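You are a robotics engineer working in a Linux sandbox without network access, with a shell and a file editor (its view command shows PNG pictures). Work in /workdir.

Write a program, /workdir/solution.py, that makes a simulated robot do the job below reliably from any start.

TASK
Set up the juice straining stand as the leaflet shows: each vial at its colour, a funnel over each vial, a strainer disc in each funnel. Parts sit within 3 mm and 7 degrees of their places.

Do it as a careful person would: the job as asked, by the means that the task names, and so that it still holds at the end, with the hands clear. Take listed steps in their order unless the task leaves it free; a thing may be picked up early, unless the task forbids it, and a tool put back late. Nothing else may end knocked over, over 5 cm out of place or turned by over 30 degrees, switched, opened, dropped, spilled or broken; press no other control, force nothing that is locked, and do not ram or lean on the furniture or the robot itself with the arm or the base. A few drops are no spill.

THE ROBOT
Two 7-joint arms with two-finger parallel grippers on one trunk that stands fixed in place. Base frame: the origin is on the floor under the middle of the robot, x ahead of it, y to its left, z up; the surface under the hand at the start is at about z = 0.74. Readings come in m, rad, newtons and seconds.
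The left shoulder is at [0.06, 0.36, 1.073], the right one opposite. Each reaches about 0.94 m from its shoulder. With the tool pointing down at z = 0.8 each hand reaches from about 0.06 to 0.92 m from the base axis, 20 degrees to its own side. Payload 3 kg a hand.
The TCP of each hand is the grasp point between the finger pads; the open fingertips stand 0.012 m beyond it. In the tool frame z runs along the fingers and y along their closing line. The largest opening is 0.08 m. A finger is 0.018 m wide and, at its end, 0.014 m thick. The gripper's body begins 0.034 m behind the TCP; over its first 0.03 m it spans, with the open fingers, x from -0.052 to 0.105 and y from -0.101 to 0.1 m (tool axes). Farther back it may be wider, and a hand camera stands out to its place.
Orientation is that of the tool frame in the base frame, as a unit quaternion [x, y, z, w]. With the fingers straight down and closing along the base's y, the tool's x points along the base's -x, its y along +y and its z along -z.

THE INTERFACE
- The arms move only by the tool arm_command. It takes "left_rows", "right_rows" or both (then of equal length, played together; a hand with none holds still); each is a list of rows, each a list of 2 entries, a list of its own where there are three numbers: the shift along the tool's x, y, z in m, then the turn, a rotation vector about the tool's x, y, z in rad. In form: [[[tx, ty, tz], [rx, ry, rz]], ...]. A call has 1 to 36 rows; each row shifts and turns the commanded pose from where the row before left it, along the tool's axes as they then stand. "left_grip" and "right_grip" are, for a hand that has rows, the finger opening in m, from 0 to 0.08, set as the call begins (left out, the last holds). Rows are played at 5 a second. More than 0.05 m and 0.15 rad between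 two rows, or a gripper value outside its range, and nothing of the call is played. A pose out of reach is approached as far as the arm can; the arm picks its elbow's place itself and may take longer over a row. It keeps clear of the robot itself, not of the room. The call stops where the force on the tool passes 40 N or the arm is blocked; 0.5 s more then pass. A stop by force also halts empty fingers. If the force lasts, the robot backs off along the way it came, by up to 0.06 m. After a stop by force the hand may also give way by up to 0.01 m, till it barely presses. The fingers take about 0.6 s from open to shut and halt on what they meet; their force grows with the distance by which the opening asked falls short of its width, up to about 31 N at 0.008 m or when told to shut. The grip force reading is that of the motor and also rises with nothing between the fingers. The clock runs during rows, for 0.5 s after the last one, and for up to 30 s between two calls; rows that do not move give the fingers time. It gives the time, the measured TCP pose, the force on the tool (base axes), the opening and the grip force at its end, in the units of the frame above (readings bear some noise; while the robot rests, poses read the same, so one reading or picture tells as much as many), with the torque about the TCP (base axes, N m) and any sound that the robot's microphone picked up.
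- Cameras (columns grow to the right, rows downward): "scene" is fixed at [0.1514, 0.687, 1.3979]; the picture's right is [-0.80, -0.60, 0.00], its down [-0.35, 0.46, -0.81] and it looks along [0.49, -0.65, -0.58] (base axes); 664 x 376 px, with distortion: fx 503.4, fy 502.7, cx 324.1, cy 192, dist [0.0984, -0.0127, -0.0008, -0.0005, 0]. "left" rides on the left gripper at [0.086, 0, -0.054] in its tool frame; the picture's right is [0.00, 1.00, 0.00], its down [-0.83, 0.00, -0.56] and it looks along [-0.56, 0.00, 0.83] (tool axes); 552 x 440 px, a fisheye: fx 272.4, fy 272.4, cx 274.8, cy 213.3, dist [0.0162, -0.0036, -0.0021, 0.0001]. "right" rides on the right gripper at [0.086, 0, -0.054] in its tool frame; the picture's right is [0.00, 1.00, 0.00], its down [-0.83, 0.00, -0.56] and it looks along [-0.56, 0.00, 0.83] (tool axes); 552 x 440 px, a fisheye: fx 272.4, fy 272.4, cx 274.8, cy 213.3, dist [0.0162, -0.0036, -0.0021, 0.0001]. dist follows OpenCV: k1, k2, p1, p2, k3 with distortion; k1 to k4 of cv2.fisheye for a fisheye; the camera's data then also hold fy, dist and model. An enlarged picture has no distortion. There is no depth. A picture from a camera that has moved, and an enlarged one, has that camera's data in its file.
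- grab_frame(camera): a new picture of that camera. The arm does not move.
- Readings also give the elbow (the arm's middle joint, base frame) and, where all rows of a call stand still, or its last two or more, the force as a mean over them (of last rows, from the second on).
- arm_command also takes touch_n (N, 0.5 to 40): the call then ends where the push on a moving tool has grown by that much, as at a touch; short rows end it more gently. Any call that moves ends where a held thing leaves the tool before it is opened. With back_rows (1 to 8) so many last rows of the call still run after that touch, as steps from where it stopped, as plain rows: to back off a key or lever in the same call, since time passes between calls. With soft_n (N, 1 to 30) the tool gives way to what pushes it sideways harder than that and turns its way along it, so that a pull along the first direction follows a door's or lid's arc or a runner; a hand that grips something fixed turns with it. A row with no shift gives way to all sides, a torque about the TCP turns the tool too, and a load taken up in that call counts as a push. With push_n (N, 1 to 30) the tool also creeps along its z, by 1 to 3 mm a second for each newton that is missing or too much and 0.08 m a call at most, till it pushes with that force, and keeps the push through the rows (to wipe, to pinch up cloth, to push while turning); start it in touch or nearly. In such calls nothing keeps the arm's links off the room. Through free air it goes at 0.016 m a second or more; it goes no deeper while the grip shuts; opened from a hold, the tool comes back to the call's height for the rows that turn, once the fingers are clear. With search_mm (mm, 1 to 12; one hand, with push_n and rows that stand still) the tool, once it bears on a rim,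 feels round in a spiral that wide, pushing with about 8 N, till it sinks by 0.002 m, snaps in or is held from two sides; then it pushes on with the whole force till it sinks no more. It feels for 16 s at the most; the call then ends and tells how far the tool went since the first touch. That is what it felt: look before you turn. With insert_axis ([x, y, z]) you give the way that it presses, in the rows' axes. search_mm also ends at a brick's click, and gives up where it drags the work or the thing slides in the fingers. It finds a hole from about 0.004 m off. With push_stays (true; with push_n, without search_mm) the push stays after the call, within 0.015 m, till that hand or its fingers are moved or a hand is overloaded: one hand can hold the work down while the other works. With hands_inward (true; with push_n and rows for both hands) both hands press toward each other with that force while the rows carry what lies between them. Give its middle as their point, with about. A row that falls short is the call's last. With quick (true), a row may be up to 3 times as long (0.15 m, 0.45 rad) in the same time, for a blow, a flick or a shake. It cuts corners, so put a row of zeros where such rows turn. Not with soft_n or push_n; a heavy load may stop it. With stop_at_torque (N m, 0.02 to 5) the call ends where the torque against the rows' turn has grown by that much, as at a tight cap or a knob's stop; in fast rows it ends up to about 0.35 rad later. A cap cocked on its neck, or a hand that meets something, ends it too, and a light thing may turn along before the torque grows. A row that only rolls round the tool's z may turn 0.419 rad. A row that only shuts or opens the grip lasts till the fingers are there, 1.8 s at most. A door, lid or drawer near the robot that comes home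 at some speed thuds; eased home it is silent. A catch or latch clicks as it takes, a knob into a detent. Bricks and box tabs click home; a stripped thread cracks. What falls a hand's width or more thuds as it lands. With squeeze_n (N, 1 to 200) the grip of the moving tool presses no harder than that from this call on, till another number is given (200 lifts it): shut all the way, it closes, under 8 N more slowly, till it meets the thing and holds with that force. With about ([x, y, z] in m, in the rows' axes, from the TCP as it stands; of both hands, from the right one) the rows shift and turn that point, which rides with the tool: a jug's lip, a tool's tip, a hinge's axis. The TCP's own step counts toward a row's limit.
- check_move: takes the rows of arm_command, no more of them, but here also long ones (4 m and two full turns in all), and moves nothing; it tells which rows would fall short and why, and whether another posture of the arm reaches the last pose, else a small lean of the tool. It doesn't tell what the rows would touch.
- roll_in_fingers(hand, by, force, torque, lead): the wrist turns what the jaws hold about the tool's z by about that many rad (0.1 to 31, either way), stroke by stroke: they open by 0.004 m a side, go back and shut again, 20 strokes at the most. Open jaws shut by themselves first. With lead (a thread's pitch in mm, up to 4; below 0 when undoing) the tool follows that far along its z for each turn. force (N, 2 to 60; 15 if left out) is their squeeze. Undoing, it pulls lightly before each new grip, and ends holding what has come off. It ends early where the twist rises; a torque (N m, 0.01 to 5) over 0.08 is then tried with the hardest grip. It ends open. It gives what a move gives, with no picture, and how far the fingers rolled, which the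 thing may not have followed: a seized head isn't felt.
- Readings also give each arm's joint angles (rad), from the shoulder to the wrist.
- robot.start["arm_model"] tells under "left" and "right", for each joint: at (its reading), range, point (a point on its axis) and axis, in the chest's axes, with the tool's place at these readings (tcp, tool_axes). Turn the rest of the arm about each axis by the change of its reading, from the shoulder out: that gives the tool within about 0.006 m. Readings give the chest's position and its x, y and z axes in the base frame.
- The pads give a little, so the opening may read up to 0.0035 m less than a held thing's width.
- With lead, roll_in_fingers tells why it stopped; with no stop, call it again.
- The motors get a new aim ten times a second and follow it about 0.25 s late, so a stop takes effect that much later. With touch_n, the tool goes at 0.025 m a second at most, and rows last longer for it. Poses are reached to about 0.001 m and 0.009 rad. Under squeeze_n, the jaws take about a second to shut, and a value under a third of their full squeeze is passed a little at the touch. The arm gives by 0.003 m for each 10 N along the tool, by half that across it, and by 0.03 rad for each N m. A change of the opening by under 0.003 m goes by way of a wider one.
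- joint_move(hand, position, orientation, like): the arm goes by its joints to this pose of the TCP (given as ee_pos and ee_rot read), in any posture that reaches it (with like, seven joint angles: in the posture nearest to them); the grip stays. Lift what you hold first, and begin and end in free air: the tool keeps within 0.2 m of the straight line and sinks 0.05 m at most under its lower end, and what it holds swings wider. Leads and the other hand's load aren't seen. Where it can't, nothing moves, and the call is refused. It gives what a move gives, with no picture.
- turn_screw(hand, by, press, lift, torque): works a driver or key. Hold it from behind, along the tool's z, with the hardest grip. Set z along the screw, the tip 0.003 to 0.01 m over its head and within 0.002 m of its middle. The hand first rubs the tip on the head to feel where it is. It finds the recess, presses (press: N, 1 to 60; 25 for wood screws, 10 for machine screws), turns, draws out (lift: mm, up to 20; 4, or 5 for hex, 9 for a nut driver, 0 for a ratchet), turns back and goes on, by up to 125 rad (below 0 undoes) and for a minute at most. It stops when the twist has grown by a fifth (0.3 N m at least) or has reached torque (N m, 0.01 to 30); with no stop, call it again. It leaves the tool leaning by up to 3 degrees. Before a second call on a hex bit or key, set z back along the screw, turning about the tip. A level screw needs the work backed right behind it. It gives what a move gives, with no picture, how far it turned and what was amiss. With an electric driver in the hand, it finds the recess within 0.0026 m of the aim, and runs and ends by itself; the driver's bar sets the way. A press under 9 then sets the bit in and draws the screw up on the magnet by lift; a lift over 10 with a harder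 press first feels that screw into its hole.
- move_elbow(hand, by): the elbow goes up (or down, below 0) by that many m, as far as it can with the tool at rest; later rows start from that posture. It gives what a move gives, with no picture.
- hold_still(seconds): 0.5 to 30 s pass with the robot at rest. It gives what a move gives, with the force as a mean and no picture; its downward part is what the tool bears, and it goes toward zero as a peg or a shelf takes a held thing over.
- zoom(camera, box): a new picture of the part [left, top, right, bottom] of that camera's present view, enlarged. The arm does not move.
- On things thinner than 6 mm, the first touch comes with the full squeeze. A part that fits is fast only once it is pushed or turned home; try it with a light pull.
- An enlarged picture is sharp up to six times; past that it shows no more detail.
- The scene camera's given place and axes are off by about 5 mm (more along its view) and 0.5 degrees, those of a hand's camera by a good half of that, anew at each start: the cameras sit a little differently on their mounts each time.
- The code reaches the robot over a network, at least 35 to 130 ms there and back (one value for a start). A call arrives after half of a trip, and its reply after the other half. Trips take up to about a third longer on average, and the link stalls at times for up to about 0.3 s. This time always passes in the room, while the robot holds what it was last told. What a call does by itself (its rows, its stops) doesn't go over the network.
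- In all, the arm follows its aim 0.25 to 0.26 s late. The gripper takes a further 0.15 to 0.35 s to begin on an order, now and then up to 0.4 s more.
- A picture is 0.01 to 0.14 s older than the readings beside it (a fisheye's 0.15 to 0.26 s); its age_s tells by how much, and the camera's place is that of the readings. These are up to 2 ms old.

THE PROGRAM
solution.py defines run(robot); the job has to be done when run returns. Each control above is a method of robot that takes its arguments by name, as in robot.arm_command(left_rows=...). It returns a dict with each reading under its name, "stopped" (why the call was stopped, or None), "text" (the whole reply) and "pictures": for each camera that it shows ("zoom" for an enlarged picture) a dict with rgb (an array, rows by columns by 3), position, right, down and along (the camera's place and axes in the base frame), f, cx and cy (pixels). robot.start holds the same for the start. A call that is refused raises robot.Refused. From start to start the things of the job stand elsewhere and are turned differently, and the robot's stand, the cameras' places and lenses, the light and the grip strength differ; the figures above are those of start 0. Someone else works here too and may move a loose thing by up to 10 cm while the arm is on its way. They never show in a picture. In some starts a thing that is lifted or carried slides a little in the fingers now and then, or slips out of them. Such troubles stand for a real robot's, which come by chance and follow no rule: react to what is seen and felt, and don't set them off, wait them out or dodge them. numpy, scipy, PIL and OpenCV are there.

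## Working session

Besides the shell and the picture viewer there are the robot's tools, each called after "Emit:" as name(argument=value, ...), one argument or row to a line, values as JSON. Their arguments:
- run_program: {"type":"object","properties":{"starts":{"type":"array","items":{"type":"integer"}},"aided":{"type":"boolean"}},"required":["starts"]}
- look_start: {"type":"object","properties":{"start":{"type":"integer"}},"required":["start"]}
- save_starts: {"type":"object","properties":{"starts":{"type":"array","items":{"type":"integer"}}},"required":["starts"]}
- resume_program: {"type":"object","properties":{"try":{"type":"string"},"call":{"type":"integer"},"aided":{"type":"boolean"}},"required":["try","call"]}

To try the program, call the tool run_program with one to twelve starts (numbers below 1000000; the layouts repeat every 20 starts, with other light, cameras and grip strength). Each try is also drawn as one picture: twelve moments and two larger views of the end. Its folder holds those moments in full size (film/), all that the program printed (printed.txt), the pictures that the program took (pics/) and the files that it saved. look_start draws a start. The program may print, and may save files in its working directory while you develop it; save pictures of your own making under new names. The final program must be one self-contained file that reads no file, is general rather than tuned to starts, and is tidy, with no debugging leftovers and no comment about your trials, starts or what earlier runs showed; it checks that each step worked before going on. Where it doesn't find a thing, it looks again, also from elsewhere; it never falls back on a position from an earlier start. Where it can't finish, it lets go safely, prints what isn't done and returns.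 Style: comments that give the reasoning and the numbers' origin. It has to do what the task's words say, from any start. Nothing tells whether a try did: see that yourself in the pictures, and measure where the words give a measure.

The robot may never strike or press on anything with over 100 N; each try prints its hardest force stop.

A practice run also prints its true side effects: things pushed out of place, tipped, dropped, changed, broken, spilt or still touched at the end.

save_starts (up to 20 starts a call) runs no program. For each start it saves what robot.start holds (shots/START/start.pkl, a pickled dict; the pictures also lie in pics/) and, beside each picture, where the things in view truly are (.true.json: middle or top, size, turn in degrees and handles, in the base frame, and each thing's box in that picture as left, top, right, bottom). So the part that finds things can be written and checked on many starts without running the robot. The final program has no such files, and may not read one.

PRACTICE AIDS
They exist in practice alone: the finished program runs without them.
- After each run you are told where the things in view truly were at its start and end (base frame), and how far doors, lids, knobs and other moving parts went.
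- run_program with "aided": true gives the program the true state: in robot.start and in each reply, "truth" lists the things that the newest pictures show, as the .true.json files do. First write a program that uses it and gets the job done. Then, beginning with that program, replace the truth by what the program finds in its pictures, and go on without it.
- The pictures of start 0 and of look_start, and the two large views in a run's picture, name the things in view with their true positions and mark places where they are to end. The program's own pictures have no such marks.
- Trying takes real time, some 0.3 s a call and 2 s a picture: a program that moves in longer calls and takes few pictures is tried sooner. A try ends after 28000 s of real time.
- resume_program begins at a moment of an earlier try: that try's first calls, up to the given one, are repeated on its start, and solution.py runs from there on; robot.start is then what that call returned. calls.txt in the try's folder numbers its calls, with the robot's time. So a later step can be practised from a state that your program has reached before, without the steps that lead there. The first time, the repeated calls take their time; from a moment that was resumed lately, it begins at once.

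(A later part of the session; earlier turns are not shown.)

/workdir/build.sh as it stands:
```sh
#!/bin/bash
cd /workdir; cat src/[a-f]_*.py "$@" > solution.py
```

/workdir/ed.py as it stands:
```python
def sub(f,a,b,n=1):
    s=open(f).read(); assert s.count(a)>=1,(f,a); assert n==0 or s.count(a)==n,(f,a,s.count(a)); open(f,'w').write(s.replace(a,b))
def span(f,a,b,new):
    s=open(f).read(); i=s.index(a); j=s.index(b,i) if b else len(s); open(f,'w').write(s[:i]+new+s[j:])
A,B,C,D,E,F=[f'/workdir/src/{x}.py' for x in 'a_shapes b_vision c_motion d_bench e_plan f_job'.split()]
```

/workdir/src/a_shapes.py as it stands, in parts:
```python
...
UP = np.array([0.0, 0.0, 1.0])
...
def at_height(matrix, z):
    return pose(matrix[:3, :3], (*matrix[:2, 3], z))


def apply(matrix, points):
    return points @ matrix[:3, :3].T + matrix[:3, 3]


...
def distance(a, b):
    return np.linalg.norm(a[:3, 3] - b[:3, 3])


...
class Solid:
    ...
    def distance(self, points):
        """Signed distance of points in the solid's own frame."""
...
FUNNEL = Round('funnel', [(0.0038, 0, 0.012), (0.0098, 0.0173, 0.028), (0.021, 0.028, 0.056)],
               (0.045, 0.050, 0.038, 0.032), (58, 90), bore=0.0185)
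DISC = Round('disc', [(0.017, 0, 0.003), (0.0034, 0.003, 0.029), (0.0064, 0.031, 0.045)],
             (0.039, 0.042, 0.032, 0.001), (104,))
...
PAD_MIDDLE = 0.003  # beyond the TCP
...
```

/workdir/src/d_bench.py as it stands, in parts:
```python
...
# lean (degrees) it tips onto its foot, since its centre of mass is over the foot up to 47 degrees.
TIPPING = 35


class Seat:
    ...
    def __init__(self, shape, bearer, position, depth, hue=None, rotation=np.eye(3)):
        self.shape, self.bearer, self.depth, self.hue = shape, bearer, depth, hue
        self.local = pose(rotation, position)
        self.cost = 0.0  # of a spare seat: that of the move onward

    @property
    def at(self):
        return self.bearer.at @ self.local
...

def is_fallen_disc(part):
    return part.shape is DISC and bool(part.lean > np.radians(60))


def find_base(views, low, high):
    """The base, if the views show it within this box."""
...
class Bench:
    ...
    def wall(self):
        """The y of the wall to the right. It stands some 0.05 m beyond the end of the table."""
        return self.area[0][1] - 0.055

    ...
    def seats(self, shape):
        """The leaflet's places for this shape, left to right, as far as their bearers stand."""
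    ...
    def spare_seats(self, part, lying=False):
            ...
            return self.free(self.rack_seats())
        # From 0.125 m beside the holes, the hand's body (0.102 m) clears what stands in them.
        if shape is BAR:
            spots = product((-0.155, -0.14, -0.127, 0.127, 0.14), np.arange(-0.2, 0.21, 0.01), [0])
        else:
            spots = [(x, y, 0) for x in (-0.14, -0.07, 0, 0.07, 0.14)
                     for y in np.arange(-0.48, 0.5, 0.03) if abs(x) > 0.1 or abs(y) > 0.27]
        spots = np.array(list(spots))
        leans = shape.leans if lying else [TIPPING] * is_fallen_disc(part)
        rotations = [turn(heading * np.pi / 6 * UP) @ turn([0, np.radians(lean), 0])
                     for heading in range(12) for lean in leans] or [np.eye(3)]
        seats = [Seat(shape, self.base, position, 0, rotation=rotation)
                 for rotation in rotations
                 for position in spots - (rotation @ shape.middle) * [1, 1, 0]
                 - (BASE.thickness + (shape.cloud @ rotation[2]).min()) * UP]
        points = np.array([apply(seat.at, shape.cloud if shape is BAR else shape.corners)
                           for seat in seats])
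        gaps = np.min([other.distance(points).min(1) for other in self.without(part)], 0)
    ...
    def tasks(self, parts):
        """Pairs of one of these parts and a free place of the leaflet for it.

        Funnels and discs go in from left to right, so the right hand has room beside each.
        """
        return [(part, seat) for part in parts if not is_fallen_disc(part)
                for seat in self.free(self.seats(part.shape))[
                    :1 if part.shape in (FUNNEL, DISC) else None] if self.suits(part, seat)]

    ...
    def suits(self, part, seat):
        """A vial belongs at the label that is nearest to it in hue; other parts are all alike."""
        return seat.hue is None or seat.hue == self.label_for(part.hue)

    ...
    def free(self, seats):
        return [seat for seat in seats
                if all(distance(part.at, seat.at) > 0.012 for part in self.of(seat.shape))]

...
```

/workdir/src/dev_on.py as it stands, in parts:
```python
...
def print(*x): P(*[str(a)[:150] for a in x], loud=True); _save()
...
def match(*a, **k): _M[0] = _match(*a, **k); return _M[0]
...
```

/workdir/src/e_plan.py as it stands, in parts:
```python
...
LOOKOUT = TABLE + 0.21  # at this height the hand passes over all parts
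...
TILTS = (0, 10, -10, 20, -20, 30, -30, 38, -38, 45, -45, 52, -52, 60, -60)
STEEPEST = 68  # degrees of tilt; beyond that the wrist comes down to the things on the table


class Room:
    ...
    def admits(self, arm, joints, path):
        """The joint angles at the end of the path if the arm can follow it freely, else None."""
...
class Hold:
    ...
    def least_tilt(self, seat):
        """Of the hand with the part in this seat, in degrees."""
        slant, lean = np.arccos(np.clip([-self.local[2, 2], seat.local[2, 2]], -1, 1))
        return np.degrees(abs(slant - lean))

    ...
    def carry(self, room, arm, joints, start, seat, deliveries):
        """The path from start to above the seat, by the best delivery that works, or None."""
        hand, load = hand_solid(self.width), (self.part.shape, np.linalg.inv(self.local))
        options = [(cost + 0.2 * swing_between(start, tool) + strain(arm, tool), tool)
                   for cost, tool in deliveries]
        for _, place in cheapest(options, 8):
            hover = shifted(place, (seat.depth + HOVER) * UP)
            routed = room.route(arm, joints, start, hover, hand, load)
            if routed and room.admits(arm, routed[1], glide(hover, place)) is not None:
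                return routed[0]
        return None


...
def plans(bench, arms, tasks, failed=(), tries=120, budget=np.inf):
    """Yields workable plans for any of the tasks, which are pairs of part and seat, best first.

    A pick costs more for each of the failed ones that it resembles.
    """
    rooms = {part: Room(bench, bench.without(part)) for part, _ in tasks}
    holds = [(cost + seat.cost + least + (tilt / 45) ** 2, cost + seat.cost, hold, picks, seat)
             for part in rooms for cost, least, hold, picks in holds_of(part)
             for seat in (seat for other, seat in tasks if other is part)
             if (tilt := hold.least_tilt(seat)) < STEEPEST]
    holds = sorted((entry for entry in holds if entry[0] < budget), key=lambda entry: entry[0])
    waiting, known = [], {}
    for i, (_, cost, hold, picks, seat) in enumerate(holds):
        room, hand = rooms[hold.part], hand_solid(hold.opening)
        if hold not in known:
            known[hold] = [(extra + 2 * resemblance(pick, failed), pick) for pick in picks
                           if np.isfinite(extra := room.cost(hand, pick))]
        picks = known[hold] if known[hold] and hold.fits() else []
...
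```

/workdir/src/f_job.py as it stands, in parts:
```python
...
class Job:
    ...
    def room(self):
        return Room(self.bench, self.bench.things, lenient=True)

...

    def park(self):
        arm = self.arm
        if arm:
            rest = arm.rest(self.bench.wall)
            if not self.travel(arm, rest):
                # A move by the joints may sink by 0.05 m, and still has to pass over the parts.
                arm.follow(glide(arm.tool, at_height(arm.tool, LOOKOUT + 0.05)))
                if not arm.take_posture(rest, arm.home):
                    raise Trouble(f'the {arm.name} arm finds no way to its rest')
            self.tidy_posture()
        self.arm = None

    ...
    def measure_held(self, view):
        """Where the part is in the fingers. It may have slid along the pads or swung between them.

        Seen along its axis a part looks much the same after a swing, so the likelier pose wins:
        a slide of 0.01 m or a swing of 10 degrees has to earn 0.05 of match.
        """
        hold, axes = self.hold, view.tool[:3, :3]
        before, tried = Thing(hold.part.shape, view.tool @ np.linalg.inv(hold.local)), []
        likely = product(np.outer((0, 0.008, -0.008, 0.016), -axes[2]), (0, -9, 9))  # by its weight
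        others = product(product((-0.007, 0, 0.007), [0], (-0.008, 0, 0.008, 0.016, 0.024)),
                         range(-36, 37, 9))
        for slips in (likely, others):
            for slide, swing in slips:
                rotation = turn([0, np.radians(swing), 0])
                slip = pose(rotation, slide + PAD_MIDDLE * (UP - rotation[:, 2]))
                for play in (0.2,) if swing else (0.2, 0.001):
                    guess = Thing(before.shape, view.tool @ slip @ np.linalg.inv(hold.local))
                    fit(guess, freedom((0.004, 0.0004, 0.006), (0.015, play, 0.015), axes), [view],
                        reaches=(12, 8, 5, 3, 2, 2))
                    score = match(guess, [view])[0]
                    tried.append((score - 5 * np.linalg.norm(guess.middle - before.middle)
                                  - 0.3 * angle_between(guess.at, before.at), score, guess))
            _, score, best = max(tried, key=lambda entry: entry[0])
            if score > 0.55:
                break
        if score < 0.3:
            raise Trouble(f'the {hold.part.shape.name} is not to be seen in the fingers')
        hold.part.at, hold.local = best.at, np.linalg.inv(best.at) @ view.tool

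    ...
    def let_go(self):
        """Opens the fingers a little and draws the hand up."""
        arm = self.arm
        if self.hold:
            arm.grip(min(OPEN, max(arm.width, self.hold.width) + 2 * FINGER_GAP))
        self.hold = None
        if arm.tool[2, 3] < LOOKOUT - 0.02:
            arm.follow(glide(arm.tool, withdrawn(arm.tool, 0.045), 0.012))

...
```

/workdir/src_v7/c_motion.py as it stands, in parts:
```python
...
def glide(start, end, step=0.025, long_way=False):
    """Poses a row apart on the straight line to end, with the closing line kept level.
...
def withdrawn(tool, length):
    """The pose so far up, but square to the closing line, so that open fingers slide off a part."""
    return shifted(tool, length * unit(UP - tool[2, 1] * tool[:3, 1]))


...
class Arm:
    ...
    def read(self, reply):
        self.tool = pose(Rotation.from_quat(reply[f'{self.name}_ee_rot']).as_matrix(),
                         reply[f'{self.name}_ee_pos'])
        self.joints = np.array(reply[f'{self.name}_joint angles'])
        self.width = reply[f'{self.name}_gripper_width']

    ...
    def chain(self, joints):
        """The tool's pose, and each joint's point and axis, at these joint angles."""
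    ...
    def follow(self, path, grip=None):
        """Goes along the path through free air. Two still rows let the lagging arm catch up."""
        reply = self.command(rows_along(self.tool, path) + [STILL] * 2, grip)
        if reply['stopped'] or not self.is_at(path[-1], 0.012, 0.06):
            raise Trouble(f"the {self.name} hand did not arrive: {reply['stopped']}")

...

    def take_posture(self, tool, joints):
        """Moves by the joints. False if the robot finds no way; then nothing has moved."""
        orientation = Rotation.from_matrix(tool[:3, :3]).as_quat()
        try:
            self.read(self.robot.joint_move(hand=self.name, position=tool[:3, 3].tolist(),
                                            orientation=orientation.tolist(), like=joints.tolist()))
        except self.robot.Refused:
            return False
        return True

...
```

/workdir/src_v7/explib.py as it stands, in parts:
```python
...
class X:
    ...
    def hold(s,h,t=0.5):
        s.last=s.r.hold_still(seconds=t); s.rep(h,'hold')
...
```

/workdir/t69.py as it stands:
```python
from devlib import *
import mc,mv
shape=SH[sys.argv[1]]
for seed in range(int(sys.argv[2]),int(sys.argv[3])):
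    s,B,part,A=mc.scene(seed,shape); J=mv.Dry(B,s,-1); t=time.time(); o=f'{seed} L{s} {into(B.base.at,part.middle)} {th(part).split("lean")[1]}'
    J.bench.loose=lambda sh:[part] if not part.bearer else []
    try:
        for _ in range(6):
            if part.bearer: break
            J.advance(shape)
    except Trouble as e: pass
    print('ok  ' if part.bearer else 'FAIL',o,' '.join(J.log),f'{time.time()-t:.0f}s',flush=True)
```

```bash
cd /workdir && grep -v refit runs/021_start156/dbg.txt | awk '$1>=600 && $1<=1250' | grep -v -E 'feel|held view|centre|^ +disc' | cut -c1-200 | tail -42
```

```text
 999.5 push? disc [ 0.696 -0.085  0.752] lean 106 hd 52
 999.5   push start right [ 0.719 -0.097  0.755] 157/0
1045.5 suspects (True,) 6s views [118, 119, 120] 
1065.3 identify disc [ 0.675 -0.079  0.752] lean 105 hd 71 -> disc [ 0.675 -0.079  0.751] lean 105 hd 72 0.52 [121, 122, 123] 3s
1065.3 admit disc [ 0.675 -0.079  0.752] lean 105 hd 72 True  
1065.3 found; lack [] base [0.609  0.1003 0.761 ] rack True leaflet True real 951
1065.3 push disc [ 0.695 -0.086  0.752] lean 105 hd 53 True
1065.3 aside? disc [ 0.675 -0.079  0.752] lean 105 hd 72
1065.3 aside disc [ 0.675 -0.079  0.752] lean 105 hd 72 -> disc [ 0.675 -0.079  0.752] lean 105 hd 72 False
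1065.3 push? disc [ 0.675 -0.079  0.752] lean 105 hd 72
1065.3   push start right [ 0.692 -0.053  0.771] 147/-12
1109.5 suspects (True,) 5s views [125, 126, 127] 
1130.7 identify disc [ 0.675 -0.081  0.752] lean 105 hd 72 -> disc [ 0.675 -0.081  0.751] lean 105 hd 72 0.48 [128, 129, 130] 3s
1130.7 admit disc [ 0.675 -0.081  0.752] lean 105 hd 72 True  
1130.7 found; lack [] base [0.609  0.1004 0.761 ] rack True leaflet True real 1006
1130.7 push disc [ 0.675 -0.079  0.752] lean 106 hd 74 True
1130.7 aside? disc [ 0.675 -0.081  0.752] lean 105 hd 72
1130.7 aside disc [ 0.675 -0.081  0.752] lean 105 hd 72 -> disc [ 0.675 -0.081  0.752] lean 105 hd 72 False
1130.7 push? disc [ 0.675 -0.081  0.752] lean 105 hd 72
1130.7 push disc [ 0.675 -0.081  0.752] lean 105 hd 72 False
1130.7 Taking stock: there is no way to get a disc to its place.
1159.5 found; lack [] base [0.6087 0.1005 0.761 ] rack True leaflet True real 1029
1159.5 aside? disc [ 0.674 -0.081  0.752] lean 105 hd 72
1159.5 aside disc [ 0.674 -0.081  0.752] lean 105 hd 72 -> disc [ 0.674 -0.081  0.752] lean 105 hd 72 False
1159.5 push? disc [ 0.674 -0.081  0.752] lean 105 hd 72
1159.5 push disc [ 0.674 -0.081  0.752] lean 105 hd 72 False
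1159.5 Taking stock: there is no way to get a disc to its place.
1186.5 found; lack [] base [0.6086 0.1003 0.761 ] rack True leaflet True real 1052
1186.5 aside? disc [ 0.675 -0.081  0.752] lean 105 hd 72
1186.5 aside disc [ 0.675 -0.081  0.752] lean 105 hd 72 -> disc [ 0.675 -0.081  0.752] lean 105 hd 72 False
1186.5 push? disc [ 0.675 -0.081  0.752] lean 105 hd 72
1186.5   push start right [ 0.702 -0.087  0.757] 12/22
1227.2 suspects (True,) 5s views [138, 139, 140] 
1247.2 identify disc [ 0.656 -0.075  0.751] lean 106 hd 58 -> disc [ 0.656 -0.075  0.751] lean 106 hd 57 0.48 [141, 142, 143] 3s
1247.2 admit disc [ 0.656 -0.075  0.752] lean 106 hd 57 True  
1247.2 found; lack [] base [0.6085 0.1003 0.761 ] rack True leaflet True real 1106
1247.2 push disc [ 0.675 -0.081  0.752] lean 106 hd 71 True
1247.2 aside? disc [ 0.656 -0.075  0.752] lean 106 hd 57
1247.2 aside disc [ 0.656 -0.075  0.752] lean 106 hd 57 -> disc [ 0.656 -0.075  0.752] lean 106 hd 57 False
1247.2 push? disc [ 0.656 -0.075  0.752] lean 106 hd 57
1247.2 push disc [ 0.656 -0.075  0.752] lean 106 hd 57 False
1247.2 Taking stock: there is no way to get a disc to its place.
```

```bash
cd /workdir && cat > src/dev_x.py <<'E'

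def run(robot):
    np.set_printoptions(precision=3, suppress=True)
    r = robot.start
    n = 'left' if r['left_ee_pos'][2] < r['right_ee_pos'][2] else 'right'
    def show(r): print(r['time_s'], r[n + '_ee_pos'], r[n + '_ee_rot'], r[n + '_joint angles'], r[n + '_elbow'], r.get('stopped'), r['text'][:160] if 'text' in r else '')
    show(r)
    for by in (0.03, 0.2, 0.2):
        try: show(robot.move_elbow(hand=n, by=by))
        except robot.Refused as e: print('refused', e)
E
./build.sh src/dev_x.py
```

```text
(no output)
```

Emit:
resume_program(
  try="021_start158",
  call=506,
)

```text
start 158: the program ran to its end; ended at 947 s after 3 calls; force stops 0; side effects: none; picture: runs/022_start158/film.png
truly, at the start (base frame, m): pillar middle [0.454, 0.313, 0.786], turned -103.0 degrees; pillar middle [0.492, 0.367, 0.786], turned -78.0 degrees; bridge bar middle [0.517, 0.061, 0.746], turned -92.0 degrees; red vial middle [0.453, 0.252, 0.771], turned 22.0 degrees; filter funnel middle [0.61, -0.214, 0.778], turned -90.0 degrees; strainer disc middle [0.496, -0.192, 0.762], turned -114.0 degrees; yellow vial middle [0.749, 0.238, 0.771], turned 94.0 degrees; filter funnel middle [0.61, -0.27, 0.778], turned -90.0 degrees; strainer disc middle [0.505, -0.261, 0.762], turned -76.0 degrees; green vial middle [0.501, 0.476, 0.771], turned 1.0 degrees; filter funnel middle [0.564, -0.401, 0.768], turned 144.0 degrees; strainer disc middle [0.53, -0.321, 0.762], turned -92.0 degrees; blue vial middle [0.539, 0.349, 0.771], turned 56.0 degrees; filter funnel middle [0.67, -0.242, 0.778], turned -90.0 degrees; strainer disc middle [0.428, -0.024, 0.762], turned 133.0 degrees; purple vial middle [0.683, 0.425, 0.771], turned 15.0 degrees
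truly, at the end (base frame, m): pillar middle [0.609, -0.109, 0.794], turned -103.0 degrees; pillar middle [0.609, 0.207, 0.794], turned -79.0 degrees; bridge bar middle [0.609, 0.048, 0.83], turned -90.0 degrees; red vial middle [0.609, 0.161, 0.779], turned 21.0 degrees; filter funnel middle [0.609, 0.104, 0.836], turned -86.0 degrees; strainer disc middle [0.467, -0.089, 0.762], turned -27.0 degrees; yellow vial middle [0.61, 0.105, 0.779], turned 94.0 degrees; filter funnel middle [0.609, -0.063, 0.836], turned -90.0 degrees; green vial middle [0.608, 0.049, 0.779], turned 1.0 degrees; filter funnel middle [0.609, 0.159, 0.836], turned 142.0 degrees; blue vial middle [0.608, -0.006, 0.779], turned 49.0 degrees; filter funnel middle [0.61, -0.008, 0.836], turned -90.0 degrees; strainer disc middle [0.609, 0.159, 0.862], turned -25.0 degrees; purple vial middle [0.609, -0.063, 0.779], turned -45.0 degrees; filter funnel middle [0.609, 0.048, 0.836], turned -90.0 degrees; strainer disc middle [0.609, 0.104, 0.862], turned -50.0 degrees
942.5 [0.468, -0.0715, 0.8309] [-0.676, 0.68, 0.198, 0.201] [-0.688, 0.759, 0.995, 2.512, -0.644, 0.08, -0.799] [0.2992, -0.464, 1.2698] None taken
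944.0 [0.4686, -0.0699, 0.8313] [-0.678, 0.679, 0.198, 0.2] [-0.6, 0.654, 1.025, 2.546, -0.01, 0.042, -1.29] [0.2865, -0.4277, 1.2969] None time_s: 944.0
left_ee_pos: [0.5004, 0.4184, 1.2008]
left_ee_rot: [-0.001, 1.0, 0.001, -0.002]
left_wrist_force: [0.6, 0.3, 0.2]
left_ft_torque: [-0.06, 0.01, -0
946.1 [0.4687, -0.0708, 0.8313] [-0.677, 0.68, 0.198, 0.201] [-0.072, 0.374, 0.663, 2.431, 1.187, 0.278, -2.178] [0.2441, -0.3164, 1.3432] None time_s: 946.1
left_ee_pos: [0.5005, 0.418, 1.2009]
left_ee_rot: [-0.001, 1.0, 0.001, -0.002]
left_wrist_force: [-0.4, -0.7, 0.3]
left_ft_torque: [-0.01, 0.0, 0.
947.4 [0.4684, -0.0707, 0.8311] [-0.678, 0.68, 0.197, 0.2] [0.279, 0.316, 0.312, 2.414, 1.321, 0.389, -2.246] [0.2206, -0.2868, 1.3471] None time_s: 947.4
left_ee_pos: [0.5005, 0.418, 1.2008]
left_ee_rot: [-0.001, 1.0, 0.001, -0.002]
left_wrist_force: [0.7, -0.4, -0.4]
left_ft_torque: [-0.03, -0.03,
```

Emit:
resume_program(
  try="021_start158",
  call=378,
)

```text
start 158: the program ran to its end; ended at 675 s after 3 calls; force stops 0; side effects: none; picture: runs/023_start158/film.png
truly, at the start (base frame, m): pillar middle [0.454, 0.313, 0.786], turned -103.0 degrees; pillar middle [0.492, 0.367, 0.786], turned -78.0 degrees; bridge bar middle [0.517, 0.061, 0.746], turned -92.0 degrees; red vial middle [0.453, 0.252, 0.771], turned 22.0 degrees; filter funnel middle [0.61, -0.214, 0.778], turned -90.0 degrees; strainer disc middle [0.496, -0.192, 0.762], turned -114.0 degrees; yellow vial middle [0.749, 0.238, 0.771], turned 94.0 degrees; filter funnel middle [0.61, -0.27, 0.778], turned -90.0 degrees; strainer disc middle [0.505, -0.261, 0.762], turned -76.0 degrees; green vial middle [0.501, 0.476, 0.771], turned 1.0 degrees; filter funnel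 middle [0.564, -0.401, 0.768], turned 144.0 degrees; strainer disc middle [0.53, -0.321, 0.762], turned -92.0 degrees; blue vial middle [0.539, 0.349, 0.771], turned 56.0 degrees; filter funnel middle [0.67, -0.242, 0.778], turned -90.0 degrees; strainer disc middle [0.428, -0.024, 0.762], turned 133.0 degrees; purple vial middle [0.683, 0.425, 0.771], turned 15.0 degrees
truly, at the end (base frame, m): pillar middle [0.609, -0.109, 0.794], turned -103.0 degrees; pillar middle [0.609, 0.207, 0.794], turned -79.0 degrees; bridge bar middle [0.609, 0.048, 0.83], turned -90.0 degrees; red vial middle [0.609, 0.161, 0.779], turned 21.0 degrees; filter funnel middle [0.609, 0.104, 0.836], turned -85.0 degrees; strainer disc middle [0.496, -0.192, 0.762], turned -114.0 degrees; yellow vial middle [0.61, 0.105, 0.779], turned 94.0 degrees; filter funnel middle [0.609, -0.063, 0.836], turned -90.0 degrees; strainer disc middle [0.505, -0.261, 0.762], turned -76.0 degrees; green vial middle [0.608, 0.049, 0.779], turned 1.0 degrees; filter funnel middle [0.609, 0.16, 0.836], turned 144.0 degrees; strainer disc middle [0.53, -0.321, 0.762], turned -92.0 degrees; blue vial middle [0.608, -0.006, 0.779], turned 49.0 degrees; filter funnel middle [0.61, -0.008, 0.836], turned -90.0 degrees; strainer disc middle [0.457, 0.149, 0.762], turned -36.0 degrees; purple vial middle [0.609, -0.063, 0.779], turned -45.0 degrees
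672.4 [0.4695, 0.1698, 0.83] [-0.465, 0.815, 0.173, 0.3] [-0.094, 0.393, 0.721, 2.405, -1.246, 1.044, -3.636] [0.24, 0.3233, 1.3426] None taken
673.3 [0.4695, 0.1698, 0.8299] [-0.465, 0.815, 0.173, 0.3] [-0.094, 0.393, 0.721, 2.405, -1.246, 1.044, -3.636] [0.2448, 0.3223, 1.3422] None time_s: 673.3
left_ee_pos: [0.4695, 0.1698, 0.8299]
left_ee_rot: [-0.465, 0.815, 0.173, 0.3]
left_wrist_force: [0.7, 0.3, -0.4]
left_ft_torque: [0.03, -0.01, 0.
674.2 [0.4695, 0.1698, 0.8299] [-0.465, 0.815, 0.173, 0.3] [-0.094, 0.393, 0.721, 2.405, -1.246, 1.044, -3.636] [0.2448, 0.3223, 1.3422] None time_s: 674.2
left_ee_pos: [0.4695, 0.1698, 0.8299]
left_ee_rot: [-0.465, 0.815, 0.173, 0.3]
left_wrist_force: [-0.6, -0.3, 0.0]
left_ft_torque: [-0.01, 0.01, 0
675.0 [0.4694, 0.1698, 0.8299] [-0.465, 0.815, 0.173, 0.3] [-0.094, 0.393, 0.721, 2.405, -1.246, 1.044, -3.636] [0.2448, 0.3223, 1.3422] None time_s: 675.0
left_ee_pos: [0.4694, 0.1698, 0.8299]
left_ee_rot: [-0.465, 0.815, 0.173, 0.3]
left_wrist_force: [0.6, -0.2, 0.3]
left_ft_torque: [-0.01, 0.01, -0
```

```bash
cd /workdir && cat > t72.py <<'E'
import re,glob,collections
C=collections.defaultdict(list)
for f in sorted(glob.glob('runs/0*/dbg.txt')):
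    if int(f[5:8])<16: continue
    cur=None
    for l in open(f):
        if m:=re.search(r' plan (\w+) .* lean (\d+) .* gap (\d+) (\S+)/(\S+)>(\S+)/(\S+) to \[.* (\S+) *\]',l): cur=m; H=[]
        if cur and (m:=re.search(r'held view (\d+) sc (\S+) slip \((.*)\) \[(.*)\]',l)): H.append((int(m[1]),max(abs(float(x)) for x in m[3].split()),max(abs(float(x)) for x in m[4].split())))
        if cur and (m:=re.search(r' placed |Taking stock: (.*)',l)):
            o='ok' if not m[1] else m[1][4:30]
            if H and abs(int(cur[7]))>25: C[cur[1],int(round(int(cur[7])/7.5)*7.5)].append('.' if o=='ok' and len(H)==1 else f'{f[6:8]}_{f[14:-8]}:{H[0][0]} {o} n{len(H)} {max(h[1] for h in H):.0f}mm {max(h[2] for h in H):.0f}d;')
            cur=None
for k in sorted(C): print(k,' '.join(C[k]))
E
python t72.py
```

```text
('disc', -67) .
('disc', -37) 21_158:85 disc did not stay in its p n1 2mm 0d;
('disc', -30) 21_154:84 disc did not stay in its p n1 1mm 1d; . .
('disc', 30) 16_81:79 e is no free way for the d n4 13mm 9d; 16_81:95 e is no free way for the d n3 12mm 7d; . 17_101:86 e is no free way for the d n2 4mm 4d; . . . .
('disc', 37) . 17_101:102 ok n2 6mm 3d; . .
('disc', 52) 21_154:117 disc does not go into its  n5 15mm 10d; . 21_159:100 disc did not stay in its p n1 5mm 1d;
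('funnel', -60) . . . 18_133:61 funnel did not stay in its n1 1mm 2d; .
('funnel', -52) .
('funnel', -45) . . .
('funnel', -37) . . 18_123:79 ok n2 13mm 43d; . .
('funnel', -30) 16_82:83 fingers do not hold the fu n1 22mm 29d; . . . . .
('funnel', 30) . . . . .
('funnel', 37) . .
('funnel', 60) 16_82:57 ok n4 2mm 8d; . . .
('funnel', 67) . .
('pillar', -60) .
('pillar', -45) . .
('pillar', 37) . . . .
('vial', -45) . . . .
('vial', -30) . . . . . . .
('vial', 60) . .
```

```bash
cd /workdir && export OMP_NUM_THREADS=1 OPENBLAS_NUM_THREADS=1 && cp -r src src_v8 && cat > e20.py <<'E'
from ed import *
sub(D,'''        self.cost = 0.0  # of a spare seat: that of the move onward
''','''        self.cost = 0.0  # of a spare seat: that of the move onward
        # The camera of a slanted hand looks along a disc, and cannot tell its rim from a funnel's.
        self.steepest = 25 if bearer.shape is FUNNEL else STEEPEST
''')
sub(D,'''TIPPING = 35
''','''TIPPING = 35
STEEPEST = 68  # degrees of the hand's tilt; beyond that the wrist comes down to the things
''')
sub(E,'''STEEPEST = 68  # degrees of tilt; beyond that the wrist comes down to the things on the table
''','')
sub(E,"if (tilt := hold.least_tilt(seat)) < STEEPEST]","if (tilt := hold.least_tilt(seat)) < seat.steepest]")
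sub(D,'''        return [(part, seat) for part in parts if not is_fallen_disc(part)
                for seat in self.free(self.seats(part.shape))[
                    :1 if part.shape in (FUNNEL, DISC) else None] if self.suits(part, seat)]''',
'''        return [(part, seat) for part in parts
                for seat in self.free(self.seats(part.shape))[
                    :1 if part.shape in (FUNNEL, DISC) else None] if self.suits(part, seat)]''')
sub(D,'''def is_fallen_disc(part):
    return part.shape is DISC and bool(part.lean > np.radians(60))


''','')
sub(D,'''        leans = shape.leans if lying else [TIPPING] * is_fallen_disc(part)
''','''        fallen_disc = shape is DISC and part.lean > np.radians(80)
        leans = shape.leans if lying else (TIPPING,) if fallen_disc else ()
''')
sub(E,'''            if routed and room.admits(arm, routed[1], glide(hover, place)) is not None:
                return routed[0]''','''            down_and_up = glide(hover, place) + glide(place, at_height(place, LOOKOUT))
            if routed and room.admits(arm, routed[1], down_and_up) is not None:
                return routed[0]''')
sub(F,'''    def park(self):
''','''    def rise(self, target, step=0.025):
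        """Goes straight up where no way has been planned, which may swing the elbow outward."""
        arm = self.arm
        if self.room().admits(arm, arm.joints, glide(arm.tool, target)) is None:
            arm.tuck_elbow()
        arm.follow(glide(arm.tool, target, step))

    def park(self):
''')
sub(F,"arm.follow(glide(arm.tool, at_height(arm.tool, LOOKOUT + 0.05)))","self.rise(at_height(arm.tool, LOOKOUT + 0.05))")
sub(F,"arm.follow(glide(arm.tool, withdrawn(arm.tool, 0.045), 0.012))","self.rise(withdrawn(arm.tool, 0.045), 0.012)")
sub(C,'''    def take_posture(self''','''    def tuck_elbow(self):
        """Raises the elbow, with the tool at rest, if it hangs out to the side of the wall."""
        shoulder, elbow, wrist = self.chain(self.joints)[1][[0, 3, 5]]
        if np.cross(wrist - shoulder, elbow - shoulder)[2] < 0:
            self.read(self.robot.move_elbow(hand=self.name, by=0.1))

    def take_posture(self''')
sub(F,'''                    score = match(guess, [view])[0]
''','''                    between_pads = guess.distance(apply(view.tool, PAD_MIDDLE * UP)) < 0.01
                    score = match(guess, [view])[0] * between_pads
''')
E
python e20.py && ./build.sh && cat t25.py && (timeout 570 python t25.py > /tmp/t25.txt 2>&1 & timeout 570 python t69.py disc 0 30 > /tmp/t69.txt 2>&1; wait); cut -c1-200 /tmp/t69.txt; cut -c1-200 /tmp/t25.txt | head -30
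```

```text
from mc import *
# dry run of the whole job on the planner alone
def dry(s):
    B,_=load_bench(s); A=arms_for(s,B,-1); o=[]; t0=time.time(); vet=set()
    def go(P,tag):
        for a in A:
            if a is not P.arm and distance(a.tool,a.rest(B.wall))>.01:
                T=a.rest(B.wall); a.joints=a.foresee(a.home,glide(a.home_tool,T,.05))[0]; a.tool=T
        p=P.hold.part; a=P.arm; T=P.path[-1]; q=a.foresee(a.joints,P.path)
        a.tool,a.joints=T,q[0]
        if (j:=a.better_posture(B.wall)) is not None: a.joints=j
        p.at=P.seat.at; B.note_seat(p)
        if tag or P.gap<.006 or abs(P.pick[2,2])<.9: o.append(f'{tag}{p.shape.name} {yt(P.pick)}>{yt(T)} g{P.gap*1e3:.0f}')
    def aside(p):
        if can_be_picked(Room(B,B.without(p)),A,p):
            for ly in (False,True) if p.lean>LYING else (False,):
                S=stepping_stones(B,A,p,ly)
                while some:=list(islice(S,8)):
                    if P:=next(plans(B,A,[(p,x) for x in some]),None): go(P,"LAY " if ly else "ASIDE "); return True
    for step in STEPS:
        while B.loose(step):
            for sh in STEPS[STEPS.index(step)+1:]:
                for p in B.loose(sh):
                    if B.base.distance(p.cloud).min()<.11 and not p.vetted:
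                        p.vetted=True; L=B.as_built_up_to(p); P=next(plans(L,A,[(p,L.seats(sh)[0])],tries=30),None)
                        if (not P or P.gap<.006) and not aside(p):
                            o.append(f'STUCK {sh.name} {bool(P)}')
            for parts in ([p for p in B.loose(step) if p.lean>LYING],[p for p in B.loose(step) if p.lean<=LYING]):
                if parts and (P:=next(plans(B,A,B.tasks(parts)),None)): go(P,''); break
                if any(map(aside,parts)): break
            else:
                p=B.loose(step)[0]
                if len(o)<9 and (x:=next(pushes(B,A,p,[]),None)):
                    d=(x[3]-x[2])[:3,3]; o.append(f'PUSH {x[0].name} {yt(x[2])} {d}'); p.at=shifted(p.at,d-.005*unit(d)); continue
                o.append(f'FAIL {step.name}'); return o,time.time()-t0
    return o,time.time()-t0
for s in map(int,sys.argv[1:]):
    o,t=dry(s); print(s,f'{t:.0f}s',' | '.join(o),flush=True)
FAIL 0 L17 [-0.013 -0.131  0.012]  104 hd -14  37s
ok   1 L9 [-0.067 -0.29  -0.009]  104 hd -59 lay[34 -59/-10>-0/-10] spare[13 -0/38>12/-32] seat[13 -0/-0>-0/0] 20s
ok   2 L16 [-0.028 -0.429 -0.009]  104 hd 60 lay[34 60/-0>120/-0] spare[13 120/45>159/-33] seat[13 -0/-0>-0/0] 24s
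ok   3 L16 [-0.142 -0.136 -0.009]  104 hd 46 spare[13 -134/-10>-102/60] seat[13 -0/-0>-0/0] 3s
FAIL 4 L14 [ 0.066  0.036 -0.009]  104 hd -77 push[-8. 34.]-167/-22 15s
ok   5 L13 [-0.065 -0.176 -0.009]  104 hd 94 lay[34 -84/38>150/38] spare[13 -30/30>-30/-39] seat[13 0/0>0/0] 17s
ok   6 L8 [ 0.072  0.109 -0.009]  104 hd 21 spare[13 -159/-20>168/50] seat[13 -0/0>-0/0] 2s
FAIL 7 L18 [-0.027 -0.058  0.012]  104 hd 86 push[ -2. -35.]176/50 push[ 2. 35.]176/50 push[ -2. -35.]176/50 push[ 2. 35.]176/50 push[ -2. -35.]176/50 push[ 2. 35.]176/50 63s
FAIL 8 L14 [-0.002 -0.021  0.012]  104 hd 170  3s
ok   9 L8 [-0.12  -0.35  -0.009]  104 hd 2 spare[34 -0/45>-90/-24] seat[13 -0/-0>-0/0] 4s
ok   10 L15 [-0.162 -0.233 -0.009]  104 hd 91 spare[13 91/38>60/-31] seat[13 -0/0>-0/0] 3s
ok   11 L2 [-0.091  0.136 -0.009]  104 hd 142 spare[13 -38/-20>12/50] seat[13 -0/0>-0/0] 2s
ok   12 L12 [-0.081 -0.009 -0.009]  104 hd 8 lay[34 8/-10>-90/-10] spare[13 90/-20>120/49] seat[13 -0/0>-0/0] 20s
ok   13 L17 [-0.1   -0.374 -0.009]  104 hd -48 spare[13 132/-10>90/59] seat[13 -0/0>0/0] 3s
ok   14 L3 [-0.144 -0.118 -0.009]  104 hd -2 lay[13 -2/-0>120/0] spare[13 120/30>132/-40] seat[13 -0/-0>-0/0] 23s
FAIL 15 L18 [ 0.065 -0.113 -0.009]  104 hd -173  8s
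ok   16 L10 [-0.051 -0.412 -0.009]  104 hd -94 spare[13 -94/30>-18/-40] seat[13 0/0>0/0] 3s
ok   17 L14 [-0.076 -0.096 -0.009]  104 hd 161 spare[13 161/38>90/-31] seat[13 0/0>0/0] 3s
FAIL 18 L17 [ 0.081  0.052 -0.009]  104 hd -65 push[ 3. 35.]175/-12 push[ 3. 35.]175/-12 push[-15.  32.]-170/0 push[ 15. -32.]10/35 push[-15.  32.]-170/0 push[ 15. -32.]10/35 66s
ok   19 L11 [-0.034  0.094  0.012]  104 hd 12 lay[34 12/-30>90/-30] spare[13 -90/-20>-120/49] seat[13 -0/0>-0/0] 18s
ok   20 L17 [-0.112 -0.26  -0.009]  104 hd -103 lay[34 77/0>90/0] spare[13 90/-10>120/59] seat[13 -0/-0>0/0] 20s
ok   21 L6 [-0.061 -0.215 -0.009]  104 hd -90 lay[34 87/-10>120/-10] spare[13 120/-20>120/49] seat[13 -0/0>-0/0] 21s
ok   22 L15 [ 0.076  0.091 -0.009]  104 hd -116 push[-3. 45.]-176/-12 lay[34 64/38>90/38] spare[13 90/-10>120/59] seat[13 -0/0>-0/0] 26s
ok   23 L0 [ 0.078 -0.103 -0.009]  104 hd -15 lay[13 162/-0>90/0] spare[13 90/-20>90/49] seat[13 0/-0>0/0] 26s
ok   24 L7 [-0.141 -0.254 -0.009]  104 hd 164 spare[13 -16/-10>120/59] seat[13 -0/-0>-0/0] 3s
ok   25 L10 [ 0.134  0.117 -0.009]  104 hd 8 lay[34 -172/10>-120/10] spare[13 60/38>60/-31] seat[13 0/0>0/0] 19s
FAIL 26 L17 [ 0.022 -0.065  0.012]  104 hd -139  6s
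ok   27 L0 [-0.105 -0.242 -0.009]  104 hd 73 spare[13 -107/-10>-180/59] seat[13 0/-0>0/0] 3s
ok   28 L13 [-0.102  0.068 -0.009]  104 hd 35 lay[34 -145/20>-150/20] spare[13 -150/-10>-138/60] seat[13 0/0>0/0] 13s
ok   29 L18 [-0.141 -0.034 -0.009]  104 hd -162 spare[13 18/-20>120/49] seat[13 -0/0>-0/0] 2s
```

```bash
cd /workdir && export OMP_NUM_THREADS=1 OPENBLAS_NUM_THREADS=1 && (timeout 575 python t25.py 0 1 2 3 4 5 6 7 8 9 > /tmp/t25a.txt 2>&1 & timeout 575 python t25.py 10 11 12 13 14 15 16 17 18 19 > /tmp/t25b.txt 2>&1; wait); cat /tmp/t25a.txt /tmp/t25b.txt | cut -c1-260
```

```text
0 13s ASIDE funnel 93/30>90/-18 g10 | vial 0/-30>-60/-30 g12 | funnel -165/30>-120/30 g12
1 20s pillar 0/38>60/38 g12 | ASIDE disc -30/30>-0/30 g12 | ASIDE disc -0/38>-0/38 g12
2 7s 
3 10s funnel 109/-20>150/68 g12
4 8s funnel 141/-30>150/58 g12
5 7s 
6 7s 
7 10s ASIDE bar 92/0>90/0 g11
8 7s 
9 9s funnel -59/30>-30/-28 g11
10 10s ASIDE bar 90/-0>90/0 g12
11 22s LAY funnel 87/-10>180/20 g12
12 7s 
13 17s STUCK bar False | ASIDE funnel 86/38>90/-11 g10 | PUSH left 178/12 [0.004 0.135 0.   ]
14 8s 
15 10s vial -15/-30>-60/-30 g11
16 20s LAY funnel 89/-10>180/23 g12 | funnel 180/-30>-165/28 g12
17 8s ASIDE bar 88/-0>90/0 g8
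18 9s ASIDE bar 88/-0>90/0 g3
19 13s 
```

```bash
cd /workdir && ./build.sh src/dev_on.py && python -c "import solution"
```

```text
(no output)
```

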